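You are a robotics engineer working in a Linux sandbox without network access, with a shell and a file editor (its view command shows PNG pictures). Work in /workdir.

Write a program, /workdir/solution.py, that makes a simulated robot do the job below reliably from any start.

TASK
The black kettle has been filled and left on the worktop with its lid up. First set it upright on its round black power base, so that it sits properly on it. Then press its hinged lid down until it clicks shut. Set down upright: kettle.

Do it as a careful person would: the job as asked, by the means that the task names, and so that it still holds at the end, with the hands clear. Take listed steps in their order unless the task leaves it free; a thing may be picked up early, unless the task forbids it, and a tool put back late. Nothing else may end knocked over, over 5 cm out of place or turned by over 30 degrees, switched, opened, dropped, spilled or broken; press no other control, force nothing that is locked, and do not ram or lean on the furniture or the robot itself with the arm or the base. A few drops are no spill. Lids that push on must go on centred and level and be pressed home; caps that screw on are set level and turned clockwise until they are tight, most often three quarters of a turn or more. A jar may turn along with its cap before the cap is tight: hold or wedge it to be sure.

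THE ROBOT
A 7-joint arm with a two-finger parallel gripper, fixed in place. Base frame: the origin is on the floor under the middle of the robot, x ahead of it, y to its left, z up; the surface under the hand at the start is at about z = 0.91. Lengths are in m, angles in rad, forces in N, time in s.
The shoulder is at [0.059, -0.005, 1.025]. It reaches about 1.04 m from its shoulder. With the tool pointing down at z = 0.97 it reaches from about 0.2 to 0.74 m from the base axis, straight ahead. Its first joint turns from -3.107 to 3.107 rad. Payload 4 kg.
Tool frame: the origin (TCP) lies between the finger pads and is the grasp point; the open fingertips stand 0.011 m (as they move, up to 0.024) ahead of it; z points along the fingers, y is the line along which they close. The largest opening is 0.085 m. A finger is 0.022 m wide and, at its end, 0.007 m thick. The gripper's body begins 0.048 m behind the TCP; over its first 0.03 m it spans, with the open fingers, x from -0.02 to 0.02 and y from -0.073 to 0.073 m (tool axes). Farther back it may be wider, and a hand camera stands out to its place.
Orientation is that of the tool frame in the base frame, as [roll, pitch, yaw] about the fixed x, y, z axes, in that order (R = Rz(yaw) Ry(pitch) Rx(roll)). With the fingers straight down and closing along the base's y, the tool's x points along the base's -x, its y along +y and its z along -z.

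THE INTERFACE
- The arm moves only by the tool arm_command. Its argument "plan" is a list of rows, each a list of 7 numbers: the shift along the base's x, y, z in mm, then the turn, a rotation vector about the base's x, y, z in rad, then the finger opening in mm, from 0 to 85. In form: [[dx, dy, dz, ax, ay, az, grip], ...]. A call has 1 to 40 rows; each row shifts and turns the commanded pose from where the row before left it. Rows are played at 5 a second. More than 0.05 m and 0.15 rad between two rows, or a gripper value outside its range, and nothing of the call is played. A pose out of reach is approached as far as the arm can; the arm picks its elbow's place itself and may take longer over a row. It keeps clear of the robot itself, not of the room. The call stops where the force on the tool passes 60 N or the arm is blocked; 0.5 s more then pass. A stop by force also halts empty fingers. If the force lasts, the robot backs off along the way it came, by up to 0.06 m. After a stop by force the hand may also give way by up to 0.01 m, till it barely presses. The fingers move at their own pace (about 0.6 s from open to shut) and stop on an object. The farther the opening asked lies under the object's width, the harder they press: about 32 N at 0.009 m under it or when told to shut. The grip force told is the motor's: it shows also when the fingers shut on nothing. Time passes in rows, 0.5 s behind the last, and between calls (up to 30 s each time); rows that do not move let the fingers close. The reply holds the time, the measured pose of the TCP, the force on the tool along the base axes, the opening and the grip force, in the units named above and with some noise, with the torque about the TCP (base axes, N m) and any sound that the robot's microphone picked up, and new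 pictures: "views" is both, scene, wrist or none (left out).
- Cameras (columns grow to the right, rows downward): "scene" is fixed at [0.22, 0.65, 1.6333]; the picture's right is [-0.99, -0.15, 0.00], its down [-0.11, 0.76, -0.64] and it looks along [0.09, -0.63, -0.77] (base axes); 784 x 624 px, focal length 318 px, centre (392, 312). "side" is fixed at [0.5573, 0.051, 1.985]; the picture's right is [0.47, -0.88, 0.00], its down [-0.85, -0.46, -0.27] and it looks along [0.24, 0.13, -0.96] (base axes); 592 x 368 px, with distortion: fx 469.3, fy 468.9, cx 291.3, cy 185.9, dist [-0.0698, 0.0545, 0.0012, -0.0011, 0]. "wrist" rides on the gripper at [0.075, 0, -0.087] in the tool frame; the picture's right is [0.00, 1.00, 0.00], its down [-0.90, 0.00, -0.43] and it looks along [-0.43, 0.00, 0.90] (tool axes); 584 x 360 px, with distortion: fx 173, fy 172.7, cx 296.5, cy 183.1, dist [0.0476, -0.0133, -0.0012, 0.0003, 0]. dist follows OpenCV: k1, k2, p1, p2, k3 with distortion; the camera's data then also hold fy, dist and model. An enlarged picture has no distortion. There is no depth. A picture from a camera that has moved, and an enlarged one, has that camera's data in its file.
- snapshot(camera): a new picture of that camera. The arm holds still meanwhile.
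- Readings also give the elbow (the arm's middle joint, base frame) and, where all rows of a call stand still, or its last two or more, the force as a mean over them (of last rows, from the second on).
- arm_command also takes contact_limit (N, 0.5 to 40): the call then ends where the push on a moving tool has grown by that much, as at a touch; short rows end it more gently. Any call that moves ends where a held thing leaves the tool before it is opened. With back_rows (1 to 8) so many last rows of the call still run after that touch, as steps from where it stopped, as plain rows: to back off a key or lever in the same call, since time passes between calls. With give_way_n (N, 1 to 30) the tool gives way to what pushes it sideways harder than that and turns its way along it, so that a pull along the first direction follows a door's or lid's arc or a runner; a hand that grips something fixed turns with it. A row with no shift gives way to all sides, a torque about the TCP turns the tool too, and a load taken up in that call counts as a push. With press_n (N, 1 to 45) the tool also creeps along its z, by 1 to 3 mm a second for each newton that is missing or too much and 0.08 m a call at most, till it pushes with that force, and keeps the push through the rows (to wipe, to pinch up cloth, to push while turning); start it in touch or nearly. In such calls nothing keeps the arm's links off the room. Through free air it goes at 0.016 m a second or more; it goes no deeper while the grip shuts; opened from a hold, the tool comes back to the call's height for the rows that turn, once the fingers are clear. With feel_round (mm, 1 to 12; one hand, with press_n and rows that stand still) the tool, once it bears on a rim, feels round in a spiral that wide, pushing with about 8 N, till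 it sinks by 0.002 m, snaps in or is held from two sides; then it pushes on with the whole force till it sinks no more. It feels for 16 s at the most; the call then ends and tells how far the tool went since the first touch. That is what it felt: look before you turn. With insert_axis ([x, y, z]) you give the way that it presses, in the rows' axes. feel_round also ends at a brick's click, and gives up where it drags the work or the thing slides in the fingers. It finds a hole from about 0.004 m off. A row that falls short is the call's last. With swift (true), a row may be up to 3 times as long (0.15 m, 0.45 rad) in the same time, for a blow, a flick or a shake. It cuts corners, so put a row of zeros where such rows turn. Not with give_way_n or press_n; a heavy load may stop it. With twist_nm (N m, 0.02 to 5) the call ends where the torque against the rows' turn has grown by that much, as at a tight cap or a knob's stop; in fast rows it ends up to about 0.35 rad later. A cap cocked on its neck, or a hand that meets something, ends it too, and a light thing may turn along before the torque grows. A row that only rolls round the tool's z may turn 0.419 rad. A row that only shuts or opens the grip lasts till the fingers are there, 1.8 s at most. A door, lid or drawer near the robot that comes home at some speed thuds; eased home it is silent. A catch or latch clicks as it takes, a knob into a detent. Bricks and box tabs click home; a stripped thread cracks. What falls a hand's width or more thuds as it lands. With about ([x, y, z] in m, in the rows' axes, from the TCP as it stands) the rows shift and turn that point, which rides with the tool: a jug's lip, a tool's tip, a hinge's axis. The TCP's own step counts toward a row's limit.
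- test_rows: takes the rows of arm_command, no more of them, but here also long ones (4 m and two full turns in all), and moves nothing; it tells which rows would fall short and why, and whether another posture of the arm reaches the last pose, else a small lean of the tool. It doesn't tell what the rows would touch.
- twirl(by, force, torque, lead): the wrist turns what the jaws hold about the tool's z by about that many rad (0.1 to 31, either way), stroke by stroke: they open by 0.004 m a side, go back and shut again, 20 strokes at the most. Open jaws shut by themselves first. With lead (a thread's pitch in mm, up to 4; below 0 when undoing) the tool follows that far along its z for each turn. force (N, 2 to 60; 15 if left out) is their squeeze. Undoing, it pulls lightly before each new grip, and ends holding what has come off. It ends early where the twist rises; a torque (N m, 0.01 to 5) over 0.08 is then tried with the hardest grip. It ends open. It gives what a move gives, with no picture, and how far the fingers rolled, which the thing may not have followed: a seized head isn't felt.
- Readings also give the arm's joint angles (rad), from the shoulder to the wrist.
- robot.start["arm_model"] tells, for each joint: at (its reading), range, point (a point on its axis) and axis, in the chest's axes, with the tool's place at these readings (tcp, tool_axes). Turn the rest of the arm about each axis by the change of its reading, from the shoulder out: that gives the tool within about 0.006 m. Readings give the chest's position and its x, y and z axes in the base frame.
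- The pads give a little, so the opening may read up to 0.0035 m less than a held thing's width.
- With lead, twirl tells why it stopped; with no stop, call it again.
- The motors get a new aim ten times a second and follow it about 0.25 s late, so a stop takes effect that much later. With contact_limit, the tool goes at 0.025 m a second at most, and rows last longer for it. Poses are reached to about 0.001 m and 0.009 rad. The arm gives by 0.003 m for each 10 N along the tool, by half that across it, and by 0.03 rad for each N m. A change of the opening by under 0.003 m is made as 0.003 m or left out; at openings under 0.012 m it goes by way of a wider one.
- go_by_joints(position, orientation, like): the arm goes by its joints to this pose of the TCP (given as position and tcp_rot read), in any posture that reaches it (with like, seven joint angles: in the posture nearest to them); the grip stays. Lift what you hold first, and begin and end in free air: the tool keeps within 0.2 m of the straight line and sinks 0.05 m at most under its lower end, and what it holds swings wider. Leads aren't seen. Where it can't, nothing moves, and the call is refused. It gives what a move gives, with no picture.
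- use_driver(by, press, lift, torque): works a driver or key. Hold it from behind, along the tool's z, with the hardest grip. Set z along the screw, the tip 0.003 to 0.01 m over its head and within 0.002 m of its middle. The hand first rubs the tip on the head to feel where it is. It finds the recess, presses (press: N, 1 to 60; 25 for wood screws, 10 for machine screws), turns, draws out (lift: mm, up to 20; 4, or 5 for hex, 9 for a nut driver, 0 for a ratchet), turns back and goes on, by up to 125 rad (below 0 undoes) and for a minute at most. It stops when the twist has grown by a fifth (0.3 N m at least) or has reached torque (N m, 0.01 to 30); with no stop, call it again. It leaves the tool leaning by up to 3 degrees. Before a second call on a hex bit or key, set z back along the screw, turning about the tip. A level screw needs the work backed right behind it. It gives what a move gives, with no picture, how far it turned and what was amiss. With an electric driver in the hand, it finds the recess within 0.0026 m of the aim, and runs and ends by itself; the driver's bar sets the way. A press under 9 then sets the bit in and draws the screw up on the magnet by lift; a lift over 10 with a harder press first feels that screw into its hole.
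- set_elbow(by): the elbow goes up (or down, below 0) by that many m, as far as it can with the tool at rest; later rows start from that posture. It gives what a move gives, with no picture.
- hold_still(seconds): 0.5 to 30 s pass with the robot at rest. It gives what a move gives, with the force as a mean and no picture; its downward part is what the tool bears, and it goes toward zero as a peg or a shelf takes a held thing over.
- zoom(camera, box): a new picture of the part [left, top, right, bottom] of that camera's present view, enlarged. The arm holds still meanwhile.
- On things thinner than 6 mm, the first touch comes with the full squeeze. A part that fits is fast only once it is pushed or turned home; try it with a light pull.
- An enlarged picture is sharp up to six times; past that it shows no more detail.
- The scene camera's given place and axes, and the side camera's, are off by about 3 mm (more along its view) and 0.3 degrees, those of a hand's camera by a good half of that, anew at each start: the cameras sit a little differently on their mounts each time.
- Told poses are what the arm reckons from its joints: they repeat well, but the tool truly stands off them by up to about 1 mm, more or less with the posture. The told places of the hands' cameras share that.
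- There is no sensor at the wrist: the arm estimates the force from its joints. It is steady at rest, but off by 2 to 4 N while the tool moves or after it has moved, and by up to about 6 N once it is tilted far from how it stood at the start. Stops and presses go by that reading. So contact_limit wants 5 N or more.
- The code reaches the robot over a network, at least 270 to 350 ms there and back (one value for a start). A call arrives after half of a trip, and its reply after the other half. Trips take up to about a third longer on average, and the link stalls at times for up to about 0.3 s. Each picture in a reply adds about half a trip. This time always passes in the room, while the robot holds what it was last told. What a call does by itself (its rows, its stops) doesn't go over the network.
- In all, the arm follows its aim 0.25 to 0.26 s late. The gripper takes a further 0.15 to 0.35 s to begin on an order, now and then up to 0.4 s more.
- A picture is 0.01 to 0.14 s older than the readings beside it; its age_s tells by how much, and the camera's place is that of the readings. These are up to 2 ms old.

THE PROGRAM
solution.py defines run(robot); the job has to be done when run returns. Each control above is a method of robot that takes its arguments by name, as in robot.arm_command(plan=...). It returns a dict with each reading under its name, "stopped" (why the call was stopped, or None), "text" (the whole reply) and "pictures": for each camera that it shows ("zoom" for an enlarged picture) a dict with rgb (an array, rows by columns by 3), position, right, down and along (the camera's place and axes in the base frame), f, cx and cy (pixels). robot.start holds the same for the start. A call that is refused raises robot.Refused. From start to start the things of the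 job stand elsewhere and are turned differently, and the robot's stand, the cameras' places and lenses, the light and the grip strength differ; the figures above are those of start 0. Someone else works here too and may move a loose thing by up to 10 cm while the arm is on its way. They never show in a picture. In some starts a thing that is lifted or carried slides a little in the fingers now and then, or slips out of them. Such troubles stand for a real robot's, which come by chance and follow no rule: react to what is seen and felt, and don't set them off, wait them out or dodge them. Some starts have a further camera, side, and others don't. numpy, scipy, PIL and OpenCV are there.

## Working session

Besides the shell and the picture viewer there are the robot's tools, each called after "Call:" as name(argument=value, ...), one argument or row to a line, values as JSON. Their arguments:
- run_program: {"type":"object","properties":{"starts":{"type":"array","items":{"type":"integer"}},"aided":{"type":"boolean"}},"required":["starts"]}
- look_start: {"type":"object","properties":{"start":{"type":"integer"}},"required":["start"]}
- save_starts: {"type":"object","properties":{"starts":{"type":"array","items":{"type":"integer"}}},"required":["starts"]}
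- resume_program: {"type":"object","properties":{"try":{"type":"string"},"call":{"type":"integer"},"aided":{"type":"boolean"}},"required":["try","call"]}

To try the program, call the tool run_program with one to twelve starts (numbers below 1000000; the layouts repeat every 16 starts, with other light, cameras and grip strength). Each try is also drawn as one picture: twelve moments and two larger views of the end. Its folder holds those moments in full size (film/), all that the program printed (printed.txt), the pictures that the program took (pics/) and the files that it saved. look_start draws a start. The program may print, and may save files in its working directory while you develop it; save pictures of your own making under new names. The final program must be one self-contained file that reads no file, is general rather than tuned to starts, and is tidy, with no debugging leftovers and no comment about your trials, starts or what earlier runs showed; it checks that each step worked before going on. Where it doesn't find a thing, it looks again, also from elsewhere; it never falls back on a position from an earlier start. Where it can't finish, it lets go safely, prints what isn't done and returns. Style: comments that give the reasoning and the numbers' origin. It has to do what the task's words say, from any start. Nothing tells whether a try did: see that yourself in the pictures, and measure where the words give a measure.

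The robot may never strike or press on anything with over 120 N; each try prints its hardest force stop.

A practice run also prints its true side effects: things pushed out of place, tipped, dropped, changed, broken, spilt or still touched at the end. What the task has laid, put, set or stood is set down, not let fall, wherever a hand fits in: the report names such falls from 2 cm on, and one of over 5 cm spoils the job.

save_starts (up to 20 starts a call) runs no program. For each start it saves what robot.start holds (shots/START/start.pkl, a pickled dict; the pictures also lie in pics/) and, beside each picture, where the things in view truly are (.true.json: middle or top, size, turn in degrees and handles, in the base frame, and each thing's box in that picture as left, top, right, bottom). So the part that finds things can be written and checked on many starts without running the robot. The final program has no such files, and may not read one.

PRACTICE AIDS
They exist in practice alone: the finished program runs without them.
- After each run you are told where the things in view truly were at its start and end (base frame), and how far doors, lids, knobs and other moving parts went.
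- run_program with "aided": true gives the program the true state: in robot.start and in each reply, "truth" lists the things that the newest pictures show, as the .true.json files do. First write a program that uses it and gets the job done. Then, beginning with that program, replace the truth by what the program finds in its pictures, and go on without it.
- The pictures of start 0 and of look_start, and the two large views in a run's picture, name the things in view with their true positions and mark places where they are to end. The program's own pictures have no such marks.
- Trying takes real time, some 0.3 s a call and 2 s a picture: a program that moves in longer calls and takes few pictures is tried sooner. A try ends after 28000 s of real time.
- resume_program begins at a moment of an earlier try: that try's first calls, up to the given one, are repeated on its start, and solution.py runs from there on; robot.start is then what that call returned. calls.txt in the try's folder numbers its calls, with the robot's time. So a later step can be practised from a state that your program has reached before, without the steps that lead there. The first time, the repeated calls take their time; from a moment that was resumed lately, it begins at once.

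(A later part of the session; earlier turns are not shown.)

```bash
cd /workdir; cat src/f_job.py
```

```text
# ----------------------------------------------------------------------------------------------------------------------
# The job. Grips are tool poses in the kettle's frame, and openings are in mm.
# ----------------------------------------------------------------------------------------------------------------------

# The filled kettle weighs 14.5 N and so twists its handle with 1.8 N m, too much for the pads' friction. The hand
# therefore comes from the side that has no switch and rolls until the bar lies slantwise between the pads, bearing
# on an upper edge of one and a lower edge of the other. Wedged so, the bar holds the jaws about 44 mm apart.
GRIP_POINT = np.array([0.1255, 0, 0.10])  # the middle of the handle's straight part
BAR_LEAN = deg(1.4)  # by so much that part leans towards the body
LIFT = (GRIP_POINT + 0.003 * aim(deg(-90), deg(30))[:, 2], aim(deg(-90), deg(30), deg(-35)))
LIFT_ENTRY = (LIFT[0], aim(deg(-90), deg(30), deg(-15)))  # rolled less, the bar passes freely between the fingers
ENTRY_GAP, LOOSE_GAP, LIFT_GAP = 47, 49, 39  # no wider than needed, as the inner finger passes close to the body

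CARRY = RIM + 0.015  # the foot's height on the way: it clears the rim even after a slide, and cannot fall far
SWEEP = RIM + 0.004  # lower than a 6 mm cord on the rim, so that the foot pushes that cord off the seat
FAR = 0.86  # with the base farther out than this, the kettle takes about all the torque that the shoulder has
ELBOW_OUT = deg(55)  # swung aside so far, the elbow shares that load among three joints and stays clear of the pans


class Unfinished(Exception):
    """The job cannot go on; the text says why."""


def on_knob(azimuth):
    """The shut fingertips (24 mm ahead of the TCP) with their lower edge (11 mm down) just past the middle of the knob
    of the lid, which rests 3 mm ajar. They point only slightly down: the cupboards leave an upright hand no room."""
    axes = aim(azimuth, deg(25))
    return np.array([-0.013, 0, 0.228]) + 0.006 * level(azimuth) + axes @ (0.011, 0, -0.024), axes


def behind_lid(azimuth, angle=LID_UP, off=0.045):
    """The shut fingertips this far behind the lid when it is open by this angle: 8 cm up it, and beside its knob."""
    axes = aim(azimuth, deg(20))
    return HINGE + turn([0, angle, 0]) @ (-0.08, 0.025, off) - 0.024 * axes[:, 2], axes


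def upright(place, yaw, height):
    """A planned place of the kettle, with its foot this high above the worktop."""
    return Thing([], np.r_[place[:2], TOP + height], turn(yaw * UP))


def leg(start, end, step=0.02):
    """Upright places from one to another, at the latter's height. The handle never swings round the far side."""
    def from_outward(kettle):
        return (kettle.yaw - bearing(kettle.foot)) % (2 * np.pi)

    spin = from_outward(end) - from_outward(start) + bearing(end.foot) - bearing(start.foot)
    count = int(max(apart(start.foot, end.foot), 0.15 * abs(spin)) / step) + 1  # the hand is 0.15 off the axis
    return [upright(start.foot + s * (end.foot - start.foot), start.yaw + s * spin, end.foot[2] - TOP)
            for s in np.arange(1, count + 1) / count]


class Job:
    """What is known of the scene, and the steps of the job."""

    def __init__(self, robot):
        self.arm = Arm(robot)
        self.kettle = self.base = self.worktop = self.cord = self.kettle_views = None
        self.lid = LID_UP  # the lid's angle, as last seen
        self.hold = None  # while the kettle is held: the tool's pose in its frame
        self.misjudged = 0.0  # by how much the pictures put the held kettle too high
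        self.base_place = None  # where the base was when the route was planned
        self.base_gone = False  # whether it has left that place since
        self.proof = 25  # so many points of its outline (a quarter) must be in view to call it missing
        self.sweep_height = SWEEP
        self.on_base = False
        self.placings = self.corrections = self.presses = 0

    @property
    def sweeping(self):
        """Whether a cord is to be pushed off the seat. Pushing one that is caught would only drag and tip the base."""
        return self.cord is not None and self.cord.loose

    @property
    def cord_caught(self):
        return self.cord is not None and not self.cord.loose

    def work(self):
        """Looks and does the next open step, until the kettle is seen seated and its lid down after a click."""
        self.draw_in()
        for _ in range(12):  # a plain job takes three rounds; the rest are for turning the kettle and for mishaps
            self.look()
            self.on_base = self.seated()
            if not self.on_base and self.liftable(self.kettle):
                self.place()
            elif not self.on_base:
                self.swivel()
            elif self.lid or not self.arm.clicked:
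                self.shut_lid()
            else:
                return
        raise Unfinished('too many attempts')

    # Free moves

    def draw_in(self):
        """Brings the hand up into the free layer, near the robot, where there is no hood above it."""
        arm = self.arm
        inward = 0.33 * level(bearing(arm.tcp))
        if not arm.move((inward + arm.tcp[2] * UP, arm.axes), (inward + HIGH * UP, arm.axes)):
            self.rise()

    def overhead(self, tcp, axes):
        """The pose in the free layer that is most like this one: drawn in, turned outward or flatter as need be."""
        askew = wrap(bearing(axes[:, 2]) - bearing(tcp))
        across = unit(np.cross(axes[:, 2], UP))
        options = [(abs(radius - apart(tcp, 0)) + 0.15 * abs(share * askew) + 0.05 * flatter, radius, share, flatter)
                   for radius in np.arange(0.38, 0.621, 0.02) for share in (0, 0.15, 0.3, 0.5)
                   for flatter in deg([0, 10, 20, 30, 40])]
        for _, radius, share, flatter in sorted(options):
            pose = radius * level(bearing(tcp)) + HIGH * UP, turn(-share * askew * UP) @ turn(flatter * across) @ axes
            if not self.arm.intrusion(*pose) and self.arm.reaches(pose):
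                return pose
        raise Unfinished('the arm cannot get above the kettle')

    def rise(self):
        arm = self.arm
        if arm.tcp[2] < HIGH - 0.02 and not arm.move(self.overhead(arm.tcp, arm.axes)):
            raise Unfinished('the way up is blocked')

    def withdraw(self):
        """Leaves the handle backwards and a little upwards, which keeps the hand off the pans."""
        self.arm.move(backed((self.arm.tcp + 0.035 * UP, self.arm.axes)), speed=0.06)
        self.rise()

    def overlook(self, target, aside=0.0):
        """Points the wrist camera at the target from about 0.3 m short of it, swung aside about the robot's axis."""
        self.rise()
        poses = []
        for farther in (0, 0.06):  # the arm may find no way to a pose close to itself
            distance = np.clip(apart(target, 0) - 0.3, 0.42, 0.62) + farther
            tcp = distance * level(bearing(target) + aside) + HIGH * UP
            sight = target - tcp - 0.1 * UP  # the camera is 0.1 above and 0.05 behind the TCP
            # It looks 25 degrees below the fingers; taking off only 15 leaves the target just above them.
            pitch = np.clip(np.arctan2(-sight[2], apart(sight, 0) + 0.05) - deg(15), deg(25), deg(50))
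            poses.append((tcp, aim(bearing(sight), pitch)))
        if not (any(self.arm.swing(*pose) for pose in poses) or self.arm.move(poses[0])):
            raise Unfinished('the arm cannot get to where it would look from')

    # Looking

    def look(self):
        """Finds kettle and base where they were last seen, or else anywhere in reach."""
        if not (self.kettle and self.find_kettle() and self.find_base()):
            self.survey()
            if not (self.find_kettle() and self.find_base()):
                raise Unfinished('the kettle or its base cannot be made out')

    def survey(self):
        """Looks round, in one direction after another, until both show roughly."""
        grid = plane(np.array([0.3, 0, TOP]), 0.9)
        views = []
        for direction in deg([-10, -55, 35, -100, 80]):
            self.overlook(0.75 * level(direction) + TOP * UP)
            views = views[:-1] + self.arm.views()  # all wrist views so far, and the newest of the scene
            known = self.base if self.base and self.base.support > FOUND else None
            self.kettle = search_kettle(views, grid, self.lid, known)
            self.base = search_base(views, grid, self.kettle)
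            self.log('survey')
            if min(self.kettle.support, self.base.support) > (FOUND + CHANCE) / 2:  # a closer look follows
                return
        raise Unfinished('the kettle or its base is nowhere in sight')

    def find_kettle(self):
        """Looks closely at the kettle and its lid, from up to three sides."""
        middle = self.kettle.foot + 0.13 * UP
        grid = plane(np.r_[middle[:2], TOP], 0.15)  # someone may have moved it by 0.1
        for aside in (0, 0.35, -0.35):
            self.overlook(middle, aside)
            views = self.arm.views(middle, 0.3)
            up, down = (search_kettle(views, grid, lid, self.base, self.kettle) for lid in (LID_UP, 0.0))
            self.log('find', up.support, up.top_support, down.support)
            # A raised lid may show faintly against the tiles, so the fit of the whole has a say as well.
            is_up = up.top_support + 2 * (up.support - down.support) > 0.12
            kettle, lid = (up, LID_UP) if is_up else (down, 0.0)
            if kettle.support > FOUND:
                self.kettle, self.lid, self.kettle_views = kettle, lid, views
                self.arm.clicked &= not is_up  # whatever clicked, it wasn't the lid's catch
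                self.log('kettle')
                return True
        return False

    def find_base(self):
        """Looks closely at the base and what is round it, from up to three sides."""
        arm = self.arm
        # Under the kettle it shows as a narrow ring; the hand then stands aside, not to hide it from the scene camera.
        for aside in (0.3, 0, -0.3) if apart(self.kettle.foot, self.base.foot) < OVERLAP else (0, -0.3, 0.3):
            self.overlook(self.base.foot, aside)
            kettle, wide = self.kettle, arm.views()
            base, cord = search_base(wide, plane(self.base.foot, 0.15), kettle), self.cord
            # The search can miss so narrow a ring, so where it was last seen is tried as well.
            under = [guess.copy() for guess in (base, self.base) if apart(kettle.foot, guess.foot) < OVERLAP]
            if under:
                # Fitted together, the two share the cameras' errors, and the one's offset from the other is exact.
                views = arm.views((kettle.foot + under[0].foot) / 2 + 0.12 * UP, 0.24) + self.kettle_views
                pairs = [(kettle.copy(), guess) for guess in under]
                for pair in pairs:
                    fit(pair, [RAISED, LYING], views, reaches=NARROW)
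                best = max(pairs, key=lambda pair: pair[0].support + pair[1].support)
                if apart(kettle.foot, base.foot) < OVERLAP or best[1].support > base.support:
                    kettle, base = best
            if apart(kettle.foot, base.foot) >= OVERLAP:
                views = arm.views(base.foot, 0.14)
                fit([base], [LYING], views, [kettle])
                cord = cord_on_seat(views[0], base, kettle) if views else None
            if base.support > FOUND:
                self.kettle, self.base, self.cord = kettle, base, cord
                self.worktop = Worktop(wide + wide[:1], base, kettle)  # the wrist view is nearer, and votes twice
                self.log('base')
                return True
            self.log('no base', base.support)
        return False

    def seated(self):
        """Whether the kettle sits in the seat. With an edge on the 6 mm rim or on the cord, it leans by 2.2 degrees
        or more; with the lid down, its outline tells the lean less well. If the cord is caught, or it leans even after
        a second placing, what lies under it cannot be cleared, and the middle of the seat is the best there is."""
        lean = 6 if self.cord_caught or self.placings > 1 else 1.5 if self.lid else 2.8
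        return apart(self.kettle.foot, self.base.foot) < IN_SEAT and self.kettle.tilt < deg(lean)

    # Getting to the kettle

    def liftable(self, kettle):
        """Whether the arm can reach the lifting grip on a kettle that stands so, and leave it again."""
        grasp = kettle.pose(LIFT)
        return self.arm.reaches(grasp, backed(grasp))

    def get_ready(self, pose, opening, elbow_out=0.0):
        """Comes down just short of a pose at the kettle, and makes sure from there that the kettle hasn't moved."""
        arm, kettle = self.arm, self.kettle
        ready = backed(kettle.pose(pose))
        self.rise()
        above = self.overhead(*ready)
        if not (arm.swing(*above, elbow_out) or arm.swing(*above) or arm.move(above) and arm.at(*above)):
            raise Unfinished('the arm cannot get above the kettle')
        if not arm.move(ready, grip=opening, contact_limit=15):  # moving and tilting put the reading off by 4 + 6 N
            return False
        seen = kettle.copy()
        skews = refit(seen, arm.views(kettle.foot + 0.13 * UP, 0.2), self.base)
        if seen.support < FOUND or apart(seen.foot, kettle.foot) > 0.015:  # more than the earlier look can be off
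            self.log('moved', seen.support, (seen.foot - kettle.foot) * 1000)
            return False
        kettle.foot, kettle.axes, kettle.support = seen.foot, seen.axes, seen.support
        # From so near, the wrist camera places the kettle to a millimetre or two, and that aligns the scene camera.
        arm.scene_skew, arm.scene_error = arm.scene_skew + skews[-1], 0.002
        self.log('ready')
        return True

    def approach(self, grasp, opening, elbow_out=0.0):
        """Slides the open fingers round the handle. Where they touch something, they come back."""
        arm, kettle = self.arm, self.kettle
        if not self.get_ready(grasp, opening, elbow_out):
            return False
        # 8 N is twice the reading's error in motion, and about what it takes to slide the kettle.
        if arm.move(backed(kettle.pose(grasp), 0.05), rest=0) and arm.move(kettle.pose(grasp), contact_limit=8):
            return True
        arm.move(backed(kettle.pose(grasp)))
        return False

    # Turning the kettle on the worktop, where its handle points so that the lifting grip is out of reach

    def plan_swivel(self):
        """A plain grip on the bar, and the places through which it can drag the kettle round, as far as needed or
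        as one grip reaches."""
        kettle = self.kettle
        pivot = kettle.foot - 0.02 * level(kettle.yaw)  # dragged by its handle, it turns about a point past its axis

        def swung(angle):
            return upright(pivot + 0.02 * level(kettle.yaw + angle), kettle.yaw + angle, kettle.foot[2] - TOP)
< truncated lines 272-319 >
..., outward = self.base, self.arm, bearing(self.base.foot)
        height, twist = (self.sweep_height, deg(25)) if self.sweeping else (CARRY, 0.0)
        plans = []
        for yaw in outward + deg(np.arange(80, 151, 5)):  # the handle on the left, so the hand points outward
            goal = upright(base.foot, yaw, height)
            if not (self.liftable(goal) and self.lid_in_reach(goal, deg(-90))):
                continue
            for entry, bend in product(deg(np.arange(90, 221, 10)), deg([0, -25, 25, -50, 50])):
                side = np.sign(wrap(entry + bend))
                if twist and max(side * angle % (2 * np.pi) for angle in (entry, entry + bend)) > deg(152):
                    continue  # from the front, the foot would meet the cord end on
                via = upright(base.foot + 0.06 * level(outward + entry + bend), yaw + side * twist, height)
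                gate = upright(via.foot + 0.15 * level(outward + entry), via.yaw, CARRY)
                if not arm.reaches(via.pose(LIFT), gate.pose(LIFT)):
                    continue
                # Other things being equal: a straight way in, with the handle in the middle of its range.
                cost = 1e-3 * (yaw + side * twist / 2 - outward - deg(115)) ** 2 + 1e-4 * bend ** 2
                stops = [gate, via, goal]
                cost += self.crowding(stops)
                if twist:
                    hook = outward + side * deg(57 if apart(base.foot, 0) < FAR else 90)  # not outward if far
                    stops.insert(2, upright(base.foot + 0.024 * level(hook), via.yaw, height))
                plans.append((cost, stops))
        if not plans:
            raise Unfinished('the base stands out of reach')
        return min(plans, key=lambda plan: plan[0])[1]

    def crowding(self, stops):
        """The cost of a route for passing within 4 cm of other things, and for not keeping to one side of a cord."""
        way = [place for start, end in zip([self.kettle, *stops], stops) for place in leg(start, end, 0.04)]
        extent = np.vstack([ring(FOOT, 0, 16), 0.125 * level(deg(-60)),  # the foot and the switch,
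                            [(0.137, 0, 0), (0.16, -0.02, 0), (0.18, 0.06, 0), (0.16, 0.12, 0)]])  # handle and hand
        room = self.worktop.clearance(np.array([place.foot + extent @ place.axes.T for place in way]))
        cost = 0.1 * (np.clip(0.04 - room, 0, 0.08) ** 2).sum()
        if self.sweeping:
            aside = np.array([place.foot - self.cord.point for place in way[-6:-2]]) @ self.cord.across
            cost += 2 * min((np.maximum(0.055 - sign * aside, 0) ** 2).mean() for sign in (-1, 1))
        return cost

    @property
    def holding(self):
        """Whether the bar is wedged: otherwise the jaws reach the opening asked, and press on nothing."""
        return self.hold is not None and self.arm.reading['grip_force'] > 6 and self.arm.gap > LIFT_GAP / 1000

    def follow(self):
        """Moves the kettle's known place along with the hand."""
        self.kettle.axes = self.arm.axes @ self.hold[1].T
        self.kettle.foot = self.arm.tcp - self.kettle.axes @ self.hold[0]

    def check_hold(self):
        """Sees how the kettle hangs in the fingers now and where the base is. False if it is unsafe to go on.

        A push of 3 N at its foot makes it lean by several degrees. The scene camera misses a lean along its line of
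        sight; the wrist camera, close to the top of the handle, doesn't."""
        kettle, base, arm = self.kettle, self.base, self.arm
        self.follow()
        if not self.holding:
            self.log('lost')
            return False
        wrist = arm.view('wrist')
        scene = arm.view('scene', (kettle.foot + base.foot) / 2 + 0.12 * UP, 0.2 + apart(kettle.foot, base.foot) / 3)
        # The bar stays between the pads. Two guesses: the kettle hangs as it did, or has slid down and swung.
        pinch = arm.tcp + arm.axes @ LIFT[1].T @ (GRIP_POINT - LIFT[0])
        pivot = np.array([GRIP_POINT[0], 0, self.hold[0][2]])
        swings = [turn(angle * UP) @ kettle.axes for angle in deg([0, *range(-30, 31, 2)])]
        as_before, *swung = (Thing(kettle.parts, pinch - axes @ pivot, axes) for axes in swings)
        slipped = best_match(wrist + scene, swung, box([0], [0], np.arange(-0.03, 0.007, 0.003)), 0.003)
        as_before.pivot = slipped.pivot = pivot
        seen = best_fit([as_before, slipped], HELD, wrist + scene, reaches=NARROW[1:])
        if seen.support > FOUND:
            kettle.foot, kettle.axes = seen.foot - self.misjudged * UP, seen.axes
            self.hold = (arm.tcp - kettle.foot) @ kettle.axes, kettle.axes.T @ arm.axes
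            self.check_base(scene)
        self.log('hold', seen=seen)
        # After 3 cm of sliding the pads near the bend of the handle; swung far, the body nears the hand.
        firm = self.hold[0][2] - LIFT[0][2] < 0.03 and np.linalg.norm(turn_between(LIFT[1], self.hold[1])) < deg(35)
        return seen.support > CHANCE and firm and not self.base_gone

    def check_base(self, views):
        """Follows the base while the kettle nears it, and notes whether it has gone."""
        kettle, base = self.kettle, self.base
        # With only its near side in view, its rim and its lower edge are easily mixed up, unless both are fitted.
        covered = apart(kettle.foot, base.foot) < FOOT
        parts = base_edges() if covered else base.parts
        seen = best_fit([Thing(parts, base.foot, base.axes)], NUDGED, views, [kettle])
        should_show = seen.seen > self.proof
        if covered and should_show and self.sweeping:  # a taut cord can jerk it farther than the fit reaches
            guesses = [Thing(parts, base.foot + shift, base.axes) for shift in ring(0.018, 0, 6)]
            jerked = best_fit(guesses, NUDGED, views, [kettle])
            if jerked.support > seen.support + 0.1:  # half of what stray edges can give
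                seen = jerked
        if seen.support > FOUND:
            base.foot = seen.foot
        self.log('~base', seen.support, seen.seen)
        missing = should_show and seen.support < CHANCE and not covered  # half under the kettle, it may lie in shade
        self.base_gone = missing or apart(base.foot, self.base_place) > 0.035  # it may be pushed by 5 cm at most

    def carry(self, goal, hop):
        """Carries the kettle to the goal, upright, with a check after each hop of so many 2 cm steps."""
        arm, kettle, height = self.arm, self.kettle, goal.foot[2] - TOP
        way = leg(kettle, goal)
        for part in np.array_split(way, -(-len(way) // hop)):
            # A slide is made good on the move; a large one, or one that would take the foot against the rim, first.
            grazing = (abs(apart(kettle.foot, self.base.foot) - OVERLAP) < 0.03
                       and kettle.foot[2] - FOOT * kettle.tilt < TOP + RIM)
            if grazing or goal.foot[2] - kettle.foot[2] > 0.008 or kettle.tilt > deg(4):
                arm.move(upright(kettle.foot, kettle.yaw, height).pose(self.hold), speed=0.03, rest=3)
                if not self.check_hold():
                    return False
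            places = upright(kettle.foot, kettle.yaw, height), *part
            if self.sweeping and apart(self.base.foot, 0) > FAR:  # so low a foot has no room to sag
                arm.keep_elbow(ELBOW_OUT)
            moved = arm.move(*[place.pose(self.hold) for place in places], speed=0.04, rest=3)  # slowly, for the water
            if not (self.check_hold() and moved):
                return False
        return True

    def with_base(self, stop):
        """A stop of the route, shifted as far as the base has been since the route was planned."""
        return upright(stop.foot + self.base.foot - self.base_place, stop.yaw, stop.foot[2] - TOP)

    def bring_over_seat(self, stops):
        """Carries the kettle by way of the stops to just above the middle of the seat."""
        kettle, base = self.kettle, self.base
        hop, near = (1, 0.006) if self.sweeping else (2, 0.003)  # a cord pushes back, and can drag the base
        if not all(self.carry(self.with_base(stop), hop) for stop in stops):
            return False
        for _ in range(2):
            centred = apart(kettle.foot, base.foot) <= near and kettle.tilt <= deg(1)
            if not (centred or self.carry(upright(base.foot, kettle.yaw, SWEEP), 2)):
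                return False
        return True

    def place(self):
        """Lifts the kettle and sets it on the base or, if anything is amiss, down where it stands safely."""
        arm, kettle, base = self.arm, self.kettle, self.base
        if self.base_gone and apart(base.foot, self.base_place) > 0.02:
            self.sweep_height += 0.004  # the foot may have pushed it there
        elif self.base_gone:
            self.proof += 20  # it was there all the time, and the same shadow would hide it again
        gate, *inward = self.plan_route()
        self.log('route', *[np.r_[(k.foot - base.foot)[:2] * 1000, np.degrees(k.yaw)].astype(int) for k in (gate, *inward[:-1])], self.sweeping, self.cord_caught)
        self.base_place, self.base_gone = base.foot, False
        # A near miss is made good on the spot, twice at most, which keeps a cord pushed aside. If it is over 4 cm off,
        # or leans although it is centred, the kettle is taken off first, to get a view of the seat.
        misplaced = apart(kettle.foot, base.foot) < OVERLAP
        near_miss = 0.005 < apart(kettle.foot, base.foot) < 0.04 and self.corrections < 2
        self.corrections = self.corrections + 1 if near_miss else 0
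        if not self.approach(LIFT_ENTRY, ENTRY_GAP, ELBOW_OUT if apart(base.foot, 0) > FAR else 0.0):
            return
        start = upright(kettle.foot, kettle.yaw, SWEEP if near_miss else CARRY)
        arm.move(kettle.pose(LIFT), grip=LOOSE_GAP, rest=3, speed=0.1)
        arm.set_grip(LIFT_GAP)
        self.hold, self.misjudged, standing = LIFT, 0.0, kettle.foot
        if not misplaced and self.check_hold():  # it still stands on the worktop, so its true height is known
            self.misjudged = np.clip(kettle.foot[2] - standing[2], -0.005, 0.005)  # more is no error of a mount
        arm.shift(start.foot - standing, speed=0.02, rest=3)
        if near_miss:
            arrived = self.check_hold() and self.bring_over_seat([])
        else:
            arrived = self.check_hold() and self.carry(gate, 3) and not misplaced and self.bring_over_seat(inward)
            self.placings += arrived
        if self.holding and not arrived:
            # Half over the base it would tip off the rim. If the base has gone, only the place it came from is sure.
            away = apart(kettle.foot, base.foot)
            stops = [self.with_base(gate)] if away < OVERLAP and (away > 0.05 or self.base_gone) else []
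            for stop in stops + ([start] if self.base_gone and not misplaced else []):
                arm.move(*[place.pose(self.hold) for place in leg(kettle, stop)], speed=0.04)
                self.follow()
        self.put_down()

    def put_down(self):
        """Lowers the kettle until most of its weight is off the hand, frees the bar and leaves."""
        arm = self.arm
        if self.holding:
            arm.shift(-0.06 * UP, speed=0.01, contact_limit=9)
        self.follow()
        self.log('down')
        self.hold = None
        arm.set_grip(min(85, max(LOOSE_GAP, 1000 * arm.gap + 4)))  # changes under 3 mm may be left out
        unrolled = arm.tcp, arm.axes @ LIFT[1].T @ LIFT_ENTRY[1]
        if not arm.move(unrolled, speed=0.1, grip=ENTRY_GAP):  # it stops once if it feels the bar leave the pads
            arm.move(unrolled, speed=0.1)
        self.withdraw()

    # Shutting the lid

    def lid_in_reach(self, kettle, azimuth):
        return self.arm.reaches(kettle.pose(behind_lid(azimuth)), kettle.pose(on_knob(azimuth)))

    def shut_lid(self):
        """Tips the lid over if it is up, and presses its knob straight down until it clicks."""
        arm, kettle = self.arm, self.kettle
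        if self.presses == 3:
            raise Unfinished('the lid does not click shut')
        # The fingers point along the hinge or, if that is out of reach, come more from the side of the handle.
        azimuth = next((angle for angle in deg([-90, -105, -120, -135]) if self.lid_in_reach(kettle, angle)), None)
        if azimuth is None:
            raise Unfinished('the lid is out of reach')
        press = on_knob(azimuth)
        start = behind_lid(azimuth) if self.lid else (press[0] + 0.05 * UP, press[1])
        if not self.get_ready(start, 0):
            return
        self.presses += 1
        knob, axes = kettle.pose(press)
        arm.move(kettle.pose(start), speed=0.1)
        if self.lid:  # the fingers follow its arc; below about 70 degrees it sinks by its own weight, onto its catch
            arc = [kettle.pose(behind_lid(azimuth, angle, 0.022)) for angle in deg([82, 70, 60, 50, 40, 30])]
            arm.move(*arc, speed=0.03, contact_limit=10)
        self.log('pushed')
        arm.move((knob + 0.015 * UP, axes), speed=0.05, rest=3)
        arm.shift(-0.03 * UP, speed=0.01, contact_limit=6)
        for push in (10, 15, 21, 28, 36, 45):  # a catch takes up to 40 N
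            if arm.clicked or arm.tcp[2] < knob[2] - 0.03:  # lower than that, the fingers have missed the lid
                break
            arm.move(rest=10, press_n=push, insert_axis=[0, 0, -1])
            self.log('press', push, (arm.tcp[2] - knob[2]) * 1000, arm.reading['force'], arm.clicked)
        for _ in range(6):  # the arm's aim lies up to 5 cm under the knob by now, so go by the measured height
            if arm.tcp[2] < knob[2] + 0.02:
                arm.shift(0.02 * UP, speed=0.05)
        arm.move(backed((arm.tcp, arm.axes), 0.2))

    def let_go(self):
        """Sets down what is held and takes the hand away, as far as that is possible."""
        with suppress(Unfinished, self.arm.robot.Refused):
            if self.hold is not None:
                self.put_down()
            elif self.arm.tcp[2] < HIGH - 0.02:
                self.withdraw()


def run(robot):
    job = Job(robot)
    try:
        job.work()
    except (Unfinished, robot.Refused) as why:
        job.let_go()
        undone = 'pressing the lid shut' if job.on_base else 'setting the kettle on its base and pressing its lid shut'
        print(f'Not done: {undone} ({why}).')
        return
    if job.kettle.tilt < deg(2.8) and not job.cord_caught:
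        print('Done: the kettle sits on its base, and its lid has clicked shut.')
    else:
        cause = '' if job.cord is None else '; the cord could not be cleared off the seat'
        print('Not quite done: the kettle is in the middle of its base and its lid has clicked shut, but it leans by '
              f'{np.degrees(job.kettle.tilt):.0f} degrees{cause}.')
```

```bash
cd /workdir; sed -n 268,325p src/f_job.py; cat src/e_arm.py
```

```text
        pivot = kettle.foot - 0.02 * level(kettle.yaw)  # dragged by its handle, it turns about a point past its axis

        def swung(angle):
            return upright(pivot + 0.02 * level(kettle.yaw + angle), kettle.yaw + angle, kettle.foot[2] - TOP)

        angles = np.arange(0, 2 * np.pi, deg(5)) - (kettle.yaw - bearing(kettle.foot)) % (2 * np.pi)
        margin = ndimage.distance_transform_edt([self.liftable(swung(angle)) for angle in angles])
        if not margin.any():
            raise Unfinished('the kettle stands out of reach')
        goal = min(angles[margin >= min(5, margin.max())], key=abs)  # 25 degrees inside what can be lifted
        way = [swung(angle) for angle in np.linspace(0, goal, int(abs(goal) / deg(8)) + 2)]
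        plans = []
        for side, pitch in product(deg(np.arange(-90, 101, 10)), deg([25, 40, 50])):
            axes = turn([0, -BAR_LEAN, 0]) @ aim(np.pi + side, pitch)
            grasp = GRIP_POINT - 0.006 * axes[:, 2], axes
            poses = self.arm.in_reach(place.pose(grasp) for place in way)
            if len(poses) > 1:
                # Turn far, with fingers that point away from the robot and keep clear of the kettle's body.
                short = abs(goal) * (len(way) - len(poses)) / (len(way) - 1)
                askew = max(abs(wrap(bearing(axes[:, 2]) - bearing(kettle.foot))) for _, axes in poses)
                cost = 3 * short + askew + 2 * max(0, abs(side) - deg(70)) + abs(pitch - deg(40))
                plans.append((cost, grasp, way[1:len(poses)]))
        if not plans:
            raise Unfinished('the handle points where the arm cannot reach it')
        return min(plans, key=lambda plan: plan[0])[1:]

    def swivel(self):
        """Pinches the bar, which a gap of its own width confirms, and drags the kettle round by it."""
        arm, kettle = self.arm, self.kettle
        grasp, way = self.plan_swivel()
        self.log('swivel', np.degrees(wrap(way[-1].yaw - kettle.yaw)))
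        planned = kettle.foot
        if not self.approach(grasp, 42):  # 10 mm to spare on either side of the 22 mm bar
            return
        arm.set_grip(15)
        if abs(arm.gap - 2 * BAR) < 0.005:
            poses = [place.pose(grasp) for place in way]
            arm.move(*[(tcp + kettle.foot - planned, axes) for tcp, axes in poses], speed=0.1)
            kettle.foot, kettle.axes = way[-1].foot, way[-1].axes  # where the next look begins
        self.log('swivelled')
        arm.set_grip(42)
        self.withdraw()

    # Setting the kettle on its base

    def plan_route(self):
        """The stops on the way: a gate clear of the base, a point 6 cm short of its middle, and its middle.

        A cord across the seat runs from front to back, so the foot then comes in low from one side and pushes it
        off. It hooks towards the back first, to clear the cord's far part. On the last stretch it turns by 25
        degrees, which rolls slack towards the cord's fixed end; a taut cord would drag the light base round."""
        base, arm, outward = self.base, self.arm, bearing(self.base.foot)
        height, twist = (self.sweep_height, deg(25)) if self.sweeping else (CARRY, 0.0)
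        plans = []
        for yaw in outward + deg(np.arange(80, 151, 5)):  # the handle on the left, so the hand points outward
            goal = upright(base.foot, yaw, height)
            if not (self.liftable(goal) and self.lid_in_reach(goal, deg(-90))):
                continue


# ----------------------------------------------------------------------------------------------------------------------
# The arm. A pose is a pair: the TCP and the tool's axes as the columns of a matrix.
# ----------------------------------------------------------------------------------------------------------------------

# Free moves keep the hand in the layer of air above the open lid (1.23 when the kettle is on its base) and under the
# cooker hood (1.535, from 0.38 off the robot's axis) and the wall cupboards (1.43, from 0.62 off it).
FLOOR = 1.24
CEILING = (0.34, 0.38, 0.54, 0.60), (1.70, 1.52, 1.52, 1.41)  # distances from the axis, and the height allowed there
HIGH = 1.28  # the TCP's height in that layer


def aim(azimuth, pitch, roll=0.0):
    """Tool axes for fingers that point along the azimuth and down by the pitch, with the camera on top."""
    forward = level(azimuth) * np.cos(pitch) - UP * np.sin(pitch)
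    across = level(azimuth - np.pi / 2)
    return np.column_stack([np.cross(across, forward), across, forward]) @ turn(roll * UP)


def backed(pose, by=0.09):
    """The pose drawn back, level, from where the fingers point."""
    return pose[0] - by * level(bearing(pose[1][:, 2])), pose[1]


class Arm:
    """Moves, readings and pictures."""

    def __init__(self, robot):
        self.robot, self.reading, self.model = robot, robot.start, robot.start['arm_model']
        self.grip = 85  # the opening last asked for, in mm
        self.clicked = False  # whether a click has been heard
        self.chest = np.array(robot.start['chest position'])
        shoulder, elbow, wrist = np.array(self.model['point'])[[1, 3, 5]]
        self.shoulder = shoulder + self.chest
        self.upper, self.fore, self.hand = np.linalg.norm(np.diff([shoulder, elbow, wrist, self.model['tcp']], axis=0),
                                                          axis=1)
        self.bulk = np.vstack([*hand_parts(0.085), 0.055 * BALL - self.hand * UP])  # the hand and the wrist joint
        self.cameras = {name: View(robot.start['pictures'][name]) for name in ('wrist', 'scene')}
        self.wrist_eye = (self.cameras['wrist'].eye - self.tcp) @ self.axes
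        self.wrist_axes = self.cameras['wrist'].axes @ self.axes
        # The scene camera is said to be off by 0.3 degrees and 3 mm, together 0.007 rad at its distance.
        self.scene_skew, self.scene_error = np.zeros(2), 0.007

    @property
    def tcp(self):
        return np.array(self.reading['position'])

    @property
    def axes(self):
        return Rotation.from_euler('xyz', self.reading['tcp_rot']).as_matrix()

    @property
    def gap(self):
        return self.reading['finger_gap']

    def at(self, tcp, axes):
        return np.linalg.norm(self.tcp - tcp) < 0.02 and np.linalg.norm(turn_between(self.axes, axes)) < 0.1

    def call(self, control, **arguments):
        reply = getattr(self.robot, control)(**arguments)
        self.reading = {**self.reading, **reply}
        self.clicked |= any(line.startswith('heard') and 'click' in line for line in reply['text'].splitlines())
        return reply

    def forward(self, joints):
        """The pose for these joint angles, or the poses for many sets of them."""
        tcp, axes = np.array(self.model['tcp']), np.array(self.model['tool_axes']).T
        for i in reversed(range(7)):
            point = self.model['point'][i]
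            step = turn(np.multiply.outer(joints[..., i] - self.model['at'][i], self.model['axis'][i]))
            tcp, axes = point + (step @ (tcp - point)[..., None])[..., 0], step @ axes
        return tcp + self.chest, axes

    def posture(self, tcp, axes, elbow_out=0.0):
        """Joint angles for a pose, with the elbow on top or swung aside by an angle; None if it is out of reach."""
        reach = tcp - self.hand * axes[:, 2] - self.shoulder
        length = np.linalg.norm(reach)
        if not 0.262 < length < self.upper + self.fore - 0.008:  # short of the elbow's stop, and of full stretch
            return None
        elbow = np.arccos((length ** 2 - self.upper ** 2 - self.fore ** 2) / (2 * self.upper * self.fore))
        lean = np.arccos(reach[2] / length) - np.arcsin(self.fore * np.sin(elbow) / length)
        upper = turn(elbow_out * reach / length) @ turn(bearing(reach) * UP) @ turn([0, lean, 0])
        shoulder = Rotation.from_matrix(upper).as_euler('ZYZ') * [1, 1, -1] if elbow_out else (bearing(reach), lean, 0)
        rest = turn([0, -elbow, 0]) @ upper.T @ axes @ turn(np.pi * UP)
        wrists = [(np.arctan2(-s * rest[1, 2], s * rest[0, 2]), s * np.arccos(np.clip(rest[2, 2], -1, 1)),
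                   np.arctan2(-s * rest[2, 1], -s * rest[2, 0])) for s in (1, -1)]
        wrist = min(wrists, key=lambda w: w[0] ** 2 + w[2] ** 2)  # of the two, the less twisted
        return np.r_[shoulder, elbow, wrist] if abs(wrist[1]) < 1.8 else None  # the wrist bends to 2.04

    def reaches(self, *poses):
        return all(self.posture(*pose) is not None for pose in poses)

    def in_reach(self, poses):
        """The first poses of a path, as far as the arm can follow them, and back off, without a leap of its joints."""
        reached, last = [], None
        for pose in poses:
            joints = self.posture(*pose)
            if joints is None or not self.reaches(backed(pose)) or reached and abs(joints - last).max() > 0.6:
                break
            reached, last = [*reached, pose], joints
        return reached

    def move(self, *poses, speed=0.15, grip=None, rest=1, **guard):
        """Goes straight through the poses and stands still for some rows. False if the arm was stopped."""
        self.grip = self.grip if grip is None else grip
        rows, tcp, axes = [], self.tcp, self.axes
        for next_tcp, next_axes in poses:
            shift, spin = next_tcp - tcp, turn_between(axes, next_axes)
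            # Five rows a second; at the top speed a row is 0.03 m or 0.12 rad, within the 0.05 and 0.15 allowed.
            count = int(max(np.linalg.norm(shift), np.linalg.norm(spin) / 4) / (speed / 5)) + 1
            rows += [[*(1000 * shift / count).tolist(), *(spin / count).tolist(), self.grip]] * count
            tcp, axes = next_tcp, next_axes
        rows += [[0, 0, 0, 0, 0, 0, self.grip]] * rest
        replies = (self.call('arm_command', plan=rows[i:i + 40], **guard) for i in range(0, len(rows), 40))
        return not any(reply['stopped'] for reply in replies)

    def shift(self, by, **how):
        return self.move((self.tcp + by, self.axes), **how)

        self.move(grip=opening, rest=6)  # the fingers begin up to 0.75 s late and need up to 0.6 s

    def keep_elbow(self, angle):
        """Swings the elbow back to this angle right of the top, if it has drifted up or down by more than 2 cm.
        Within 28 degrees of the top it is left alone: there a small step down is a wide swing, which jolts the hand."""
        along = unit(self.tcp - self.hand * self.axes[:, 2] - self.shoulder)  # to the wrist; it is nearly level
        elbow = self.reading['elbow'] - self.shoulder
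        spoke = elbow - along * (elbow @ along)
        rise = np.linalg.norm(spoke) * np.cos(angle) - spoke[2]
        if unit(spoke) @ unit(np.cross(along, UP)) > np.sin(deg(28)) and abs(rise) > 0.02:
            self.call('set_elbow', by=rise)

    def intrusion(self, tcp, axes):
        """How far the hand sticks out of the free layer, for one pose or many."""
        points = tcp[..., None, :] + self.bulk @ np.swapaxes(axes, -1, -2)
        height = points[..., 2]
        return np.maximum(FLOOR - height, height - np.interp(apart(points, 0), *CEILING)).max(-1).clip(0)

    def detour(self, goal):
        """The postures to pass on the way to the goal's, as few as keep the hand in the free layer; [] if none do."""
        start = np.array(self.reading['joint angles'])
        low, high = np.array(self.model['range']).T
        allowed = self.intrusion(*self.forward(np.array([start, goal]))).max() + 0.005

        def stops(bends):
            line = np.linspace(start, goal, len(bends) // 7 + 2)[1:-1]
            return np.vstack([start, np.clip(line + bends.reshape(-1, 7), low + 0.05, high - 0.05), goal])

        def intrusions(bends):
            way = stops(bends)
            return self.intrusion(*self.forward(np.linspace(way[:-1], way[1:], 9).reshape(-1, 7)))

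        for count in range(4):
            bends = np.zeros(7 * count)
            if count:  # bending the way by a radian costs as much as 5 mm of intrusion
                bends = least_squares(lambda b: np.r_[intrusions(b), 0.005 * b], bends, max_nfev=25).x
            if intrusions(bends).max() < allowed:
                return stops(bends)[1:]
        return []

    def swing(self, tcp, axes, elbow_out=0.0):
        """Goes to a pose by the joints, so as to arrive in a known posture. False if it isn't there afterwards."""
        goal = self.posture(tcp, axes, elbow_out)
        way = [] if goal is None else self.detour(goal)
        with suppress(self.robot.Refused):
            for count, joints in enumerate(way, 1):
                position, orientation = (tcp, axes) if count == len(way) else self.forward(joints)
                if self.call('go_by_joints', position=position.tolist(), like=joints.tolist(),
                             orientation=Rotation.from_matrix(orientation).as_euler('xyz').tolist())['stopped']:
                    break
        return self.at(tcp, axes)

    def view(self, camera, around=None, radius=0.0):
        """A list with a new view, whole or enlarged to a ball round a point; empty if that ball isn't in sight."""
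        lens = self.cameras[camera]
        if camera == 'wrist':
            lens.eye, lens.axes = self.tcp + self.axes @ self.wrist_eye, self.wrist_axes @ self.axes.T
        if around is None:
            picture = self.call('snapshot', camera=camera)['pictures'][camera]
        else:
            pixels = lens.project(around + radius * BALL)
            low, high = np.clip([pixels.min(0), pixels.max(0)], 0, lens.rgb.shape[1::-1])
            if (high - low).min() < 20:
                return []
            picture = self.call('zoom', camera=camera, box=[int(x) for x in (*low, *high)])['pictures']['zoom']
        parts = [part @ self.axes.T + self.tcp for part in hand_parts(self.gap)]
        if camera == 'wrist':
            return [View(picture, 0.005, parts[:5])]  # its mount is better but nearer; it sees the fingers and palm
        joints = [self.tcp - self.hand * self.axes[:, 2], np.array(self.reading['elbow']), self.shoulder]
        parts += [np.vstack([a + 0.065 * BALL, b + 0.065 * BALL]) for a, b in zip(joints, joints[1:])]  # the links
        view = View(picture, self.scene_error, parts)
        view.centre += view.f * self.scene_skew
        return [view]

    def views(self, around=None, radius=0.0):
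        return self.view('wrist', around, radius) + self.view('scene', around, radius)
```

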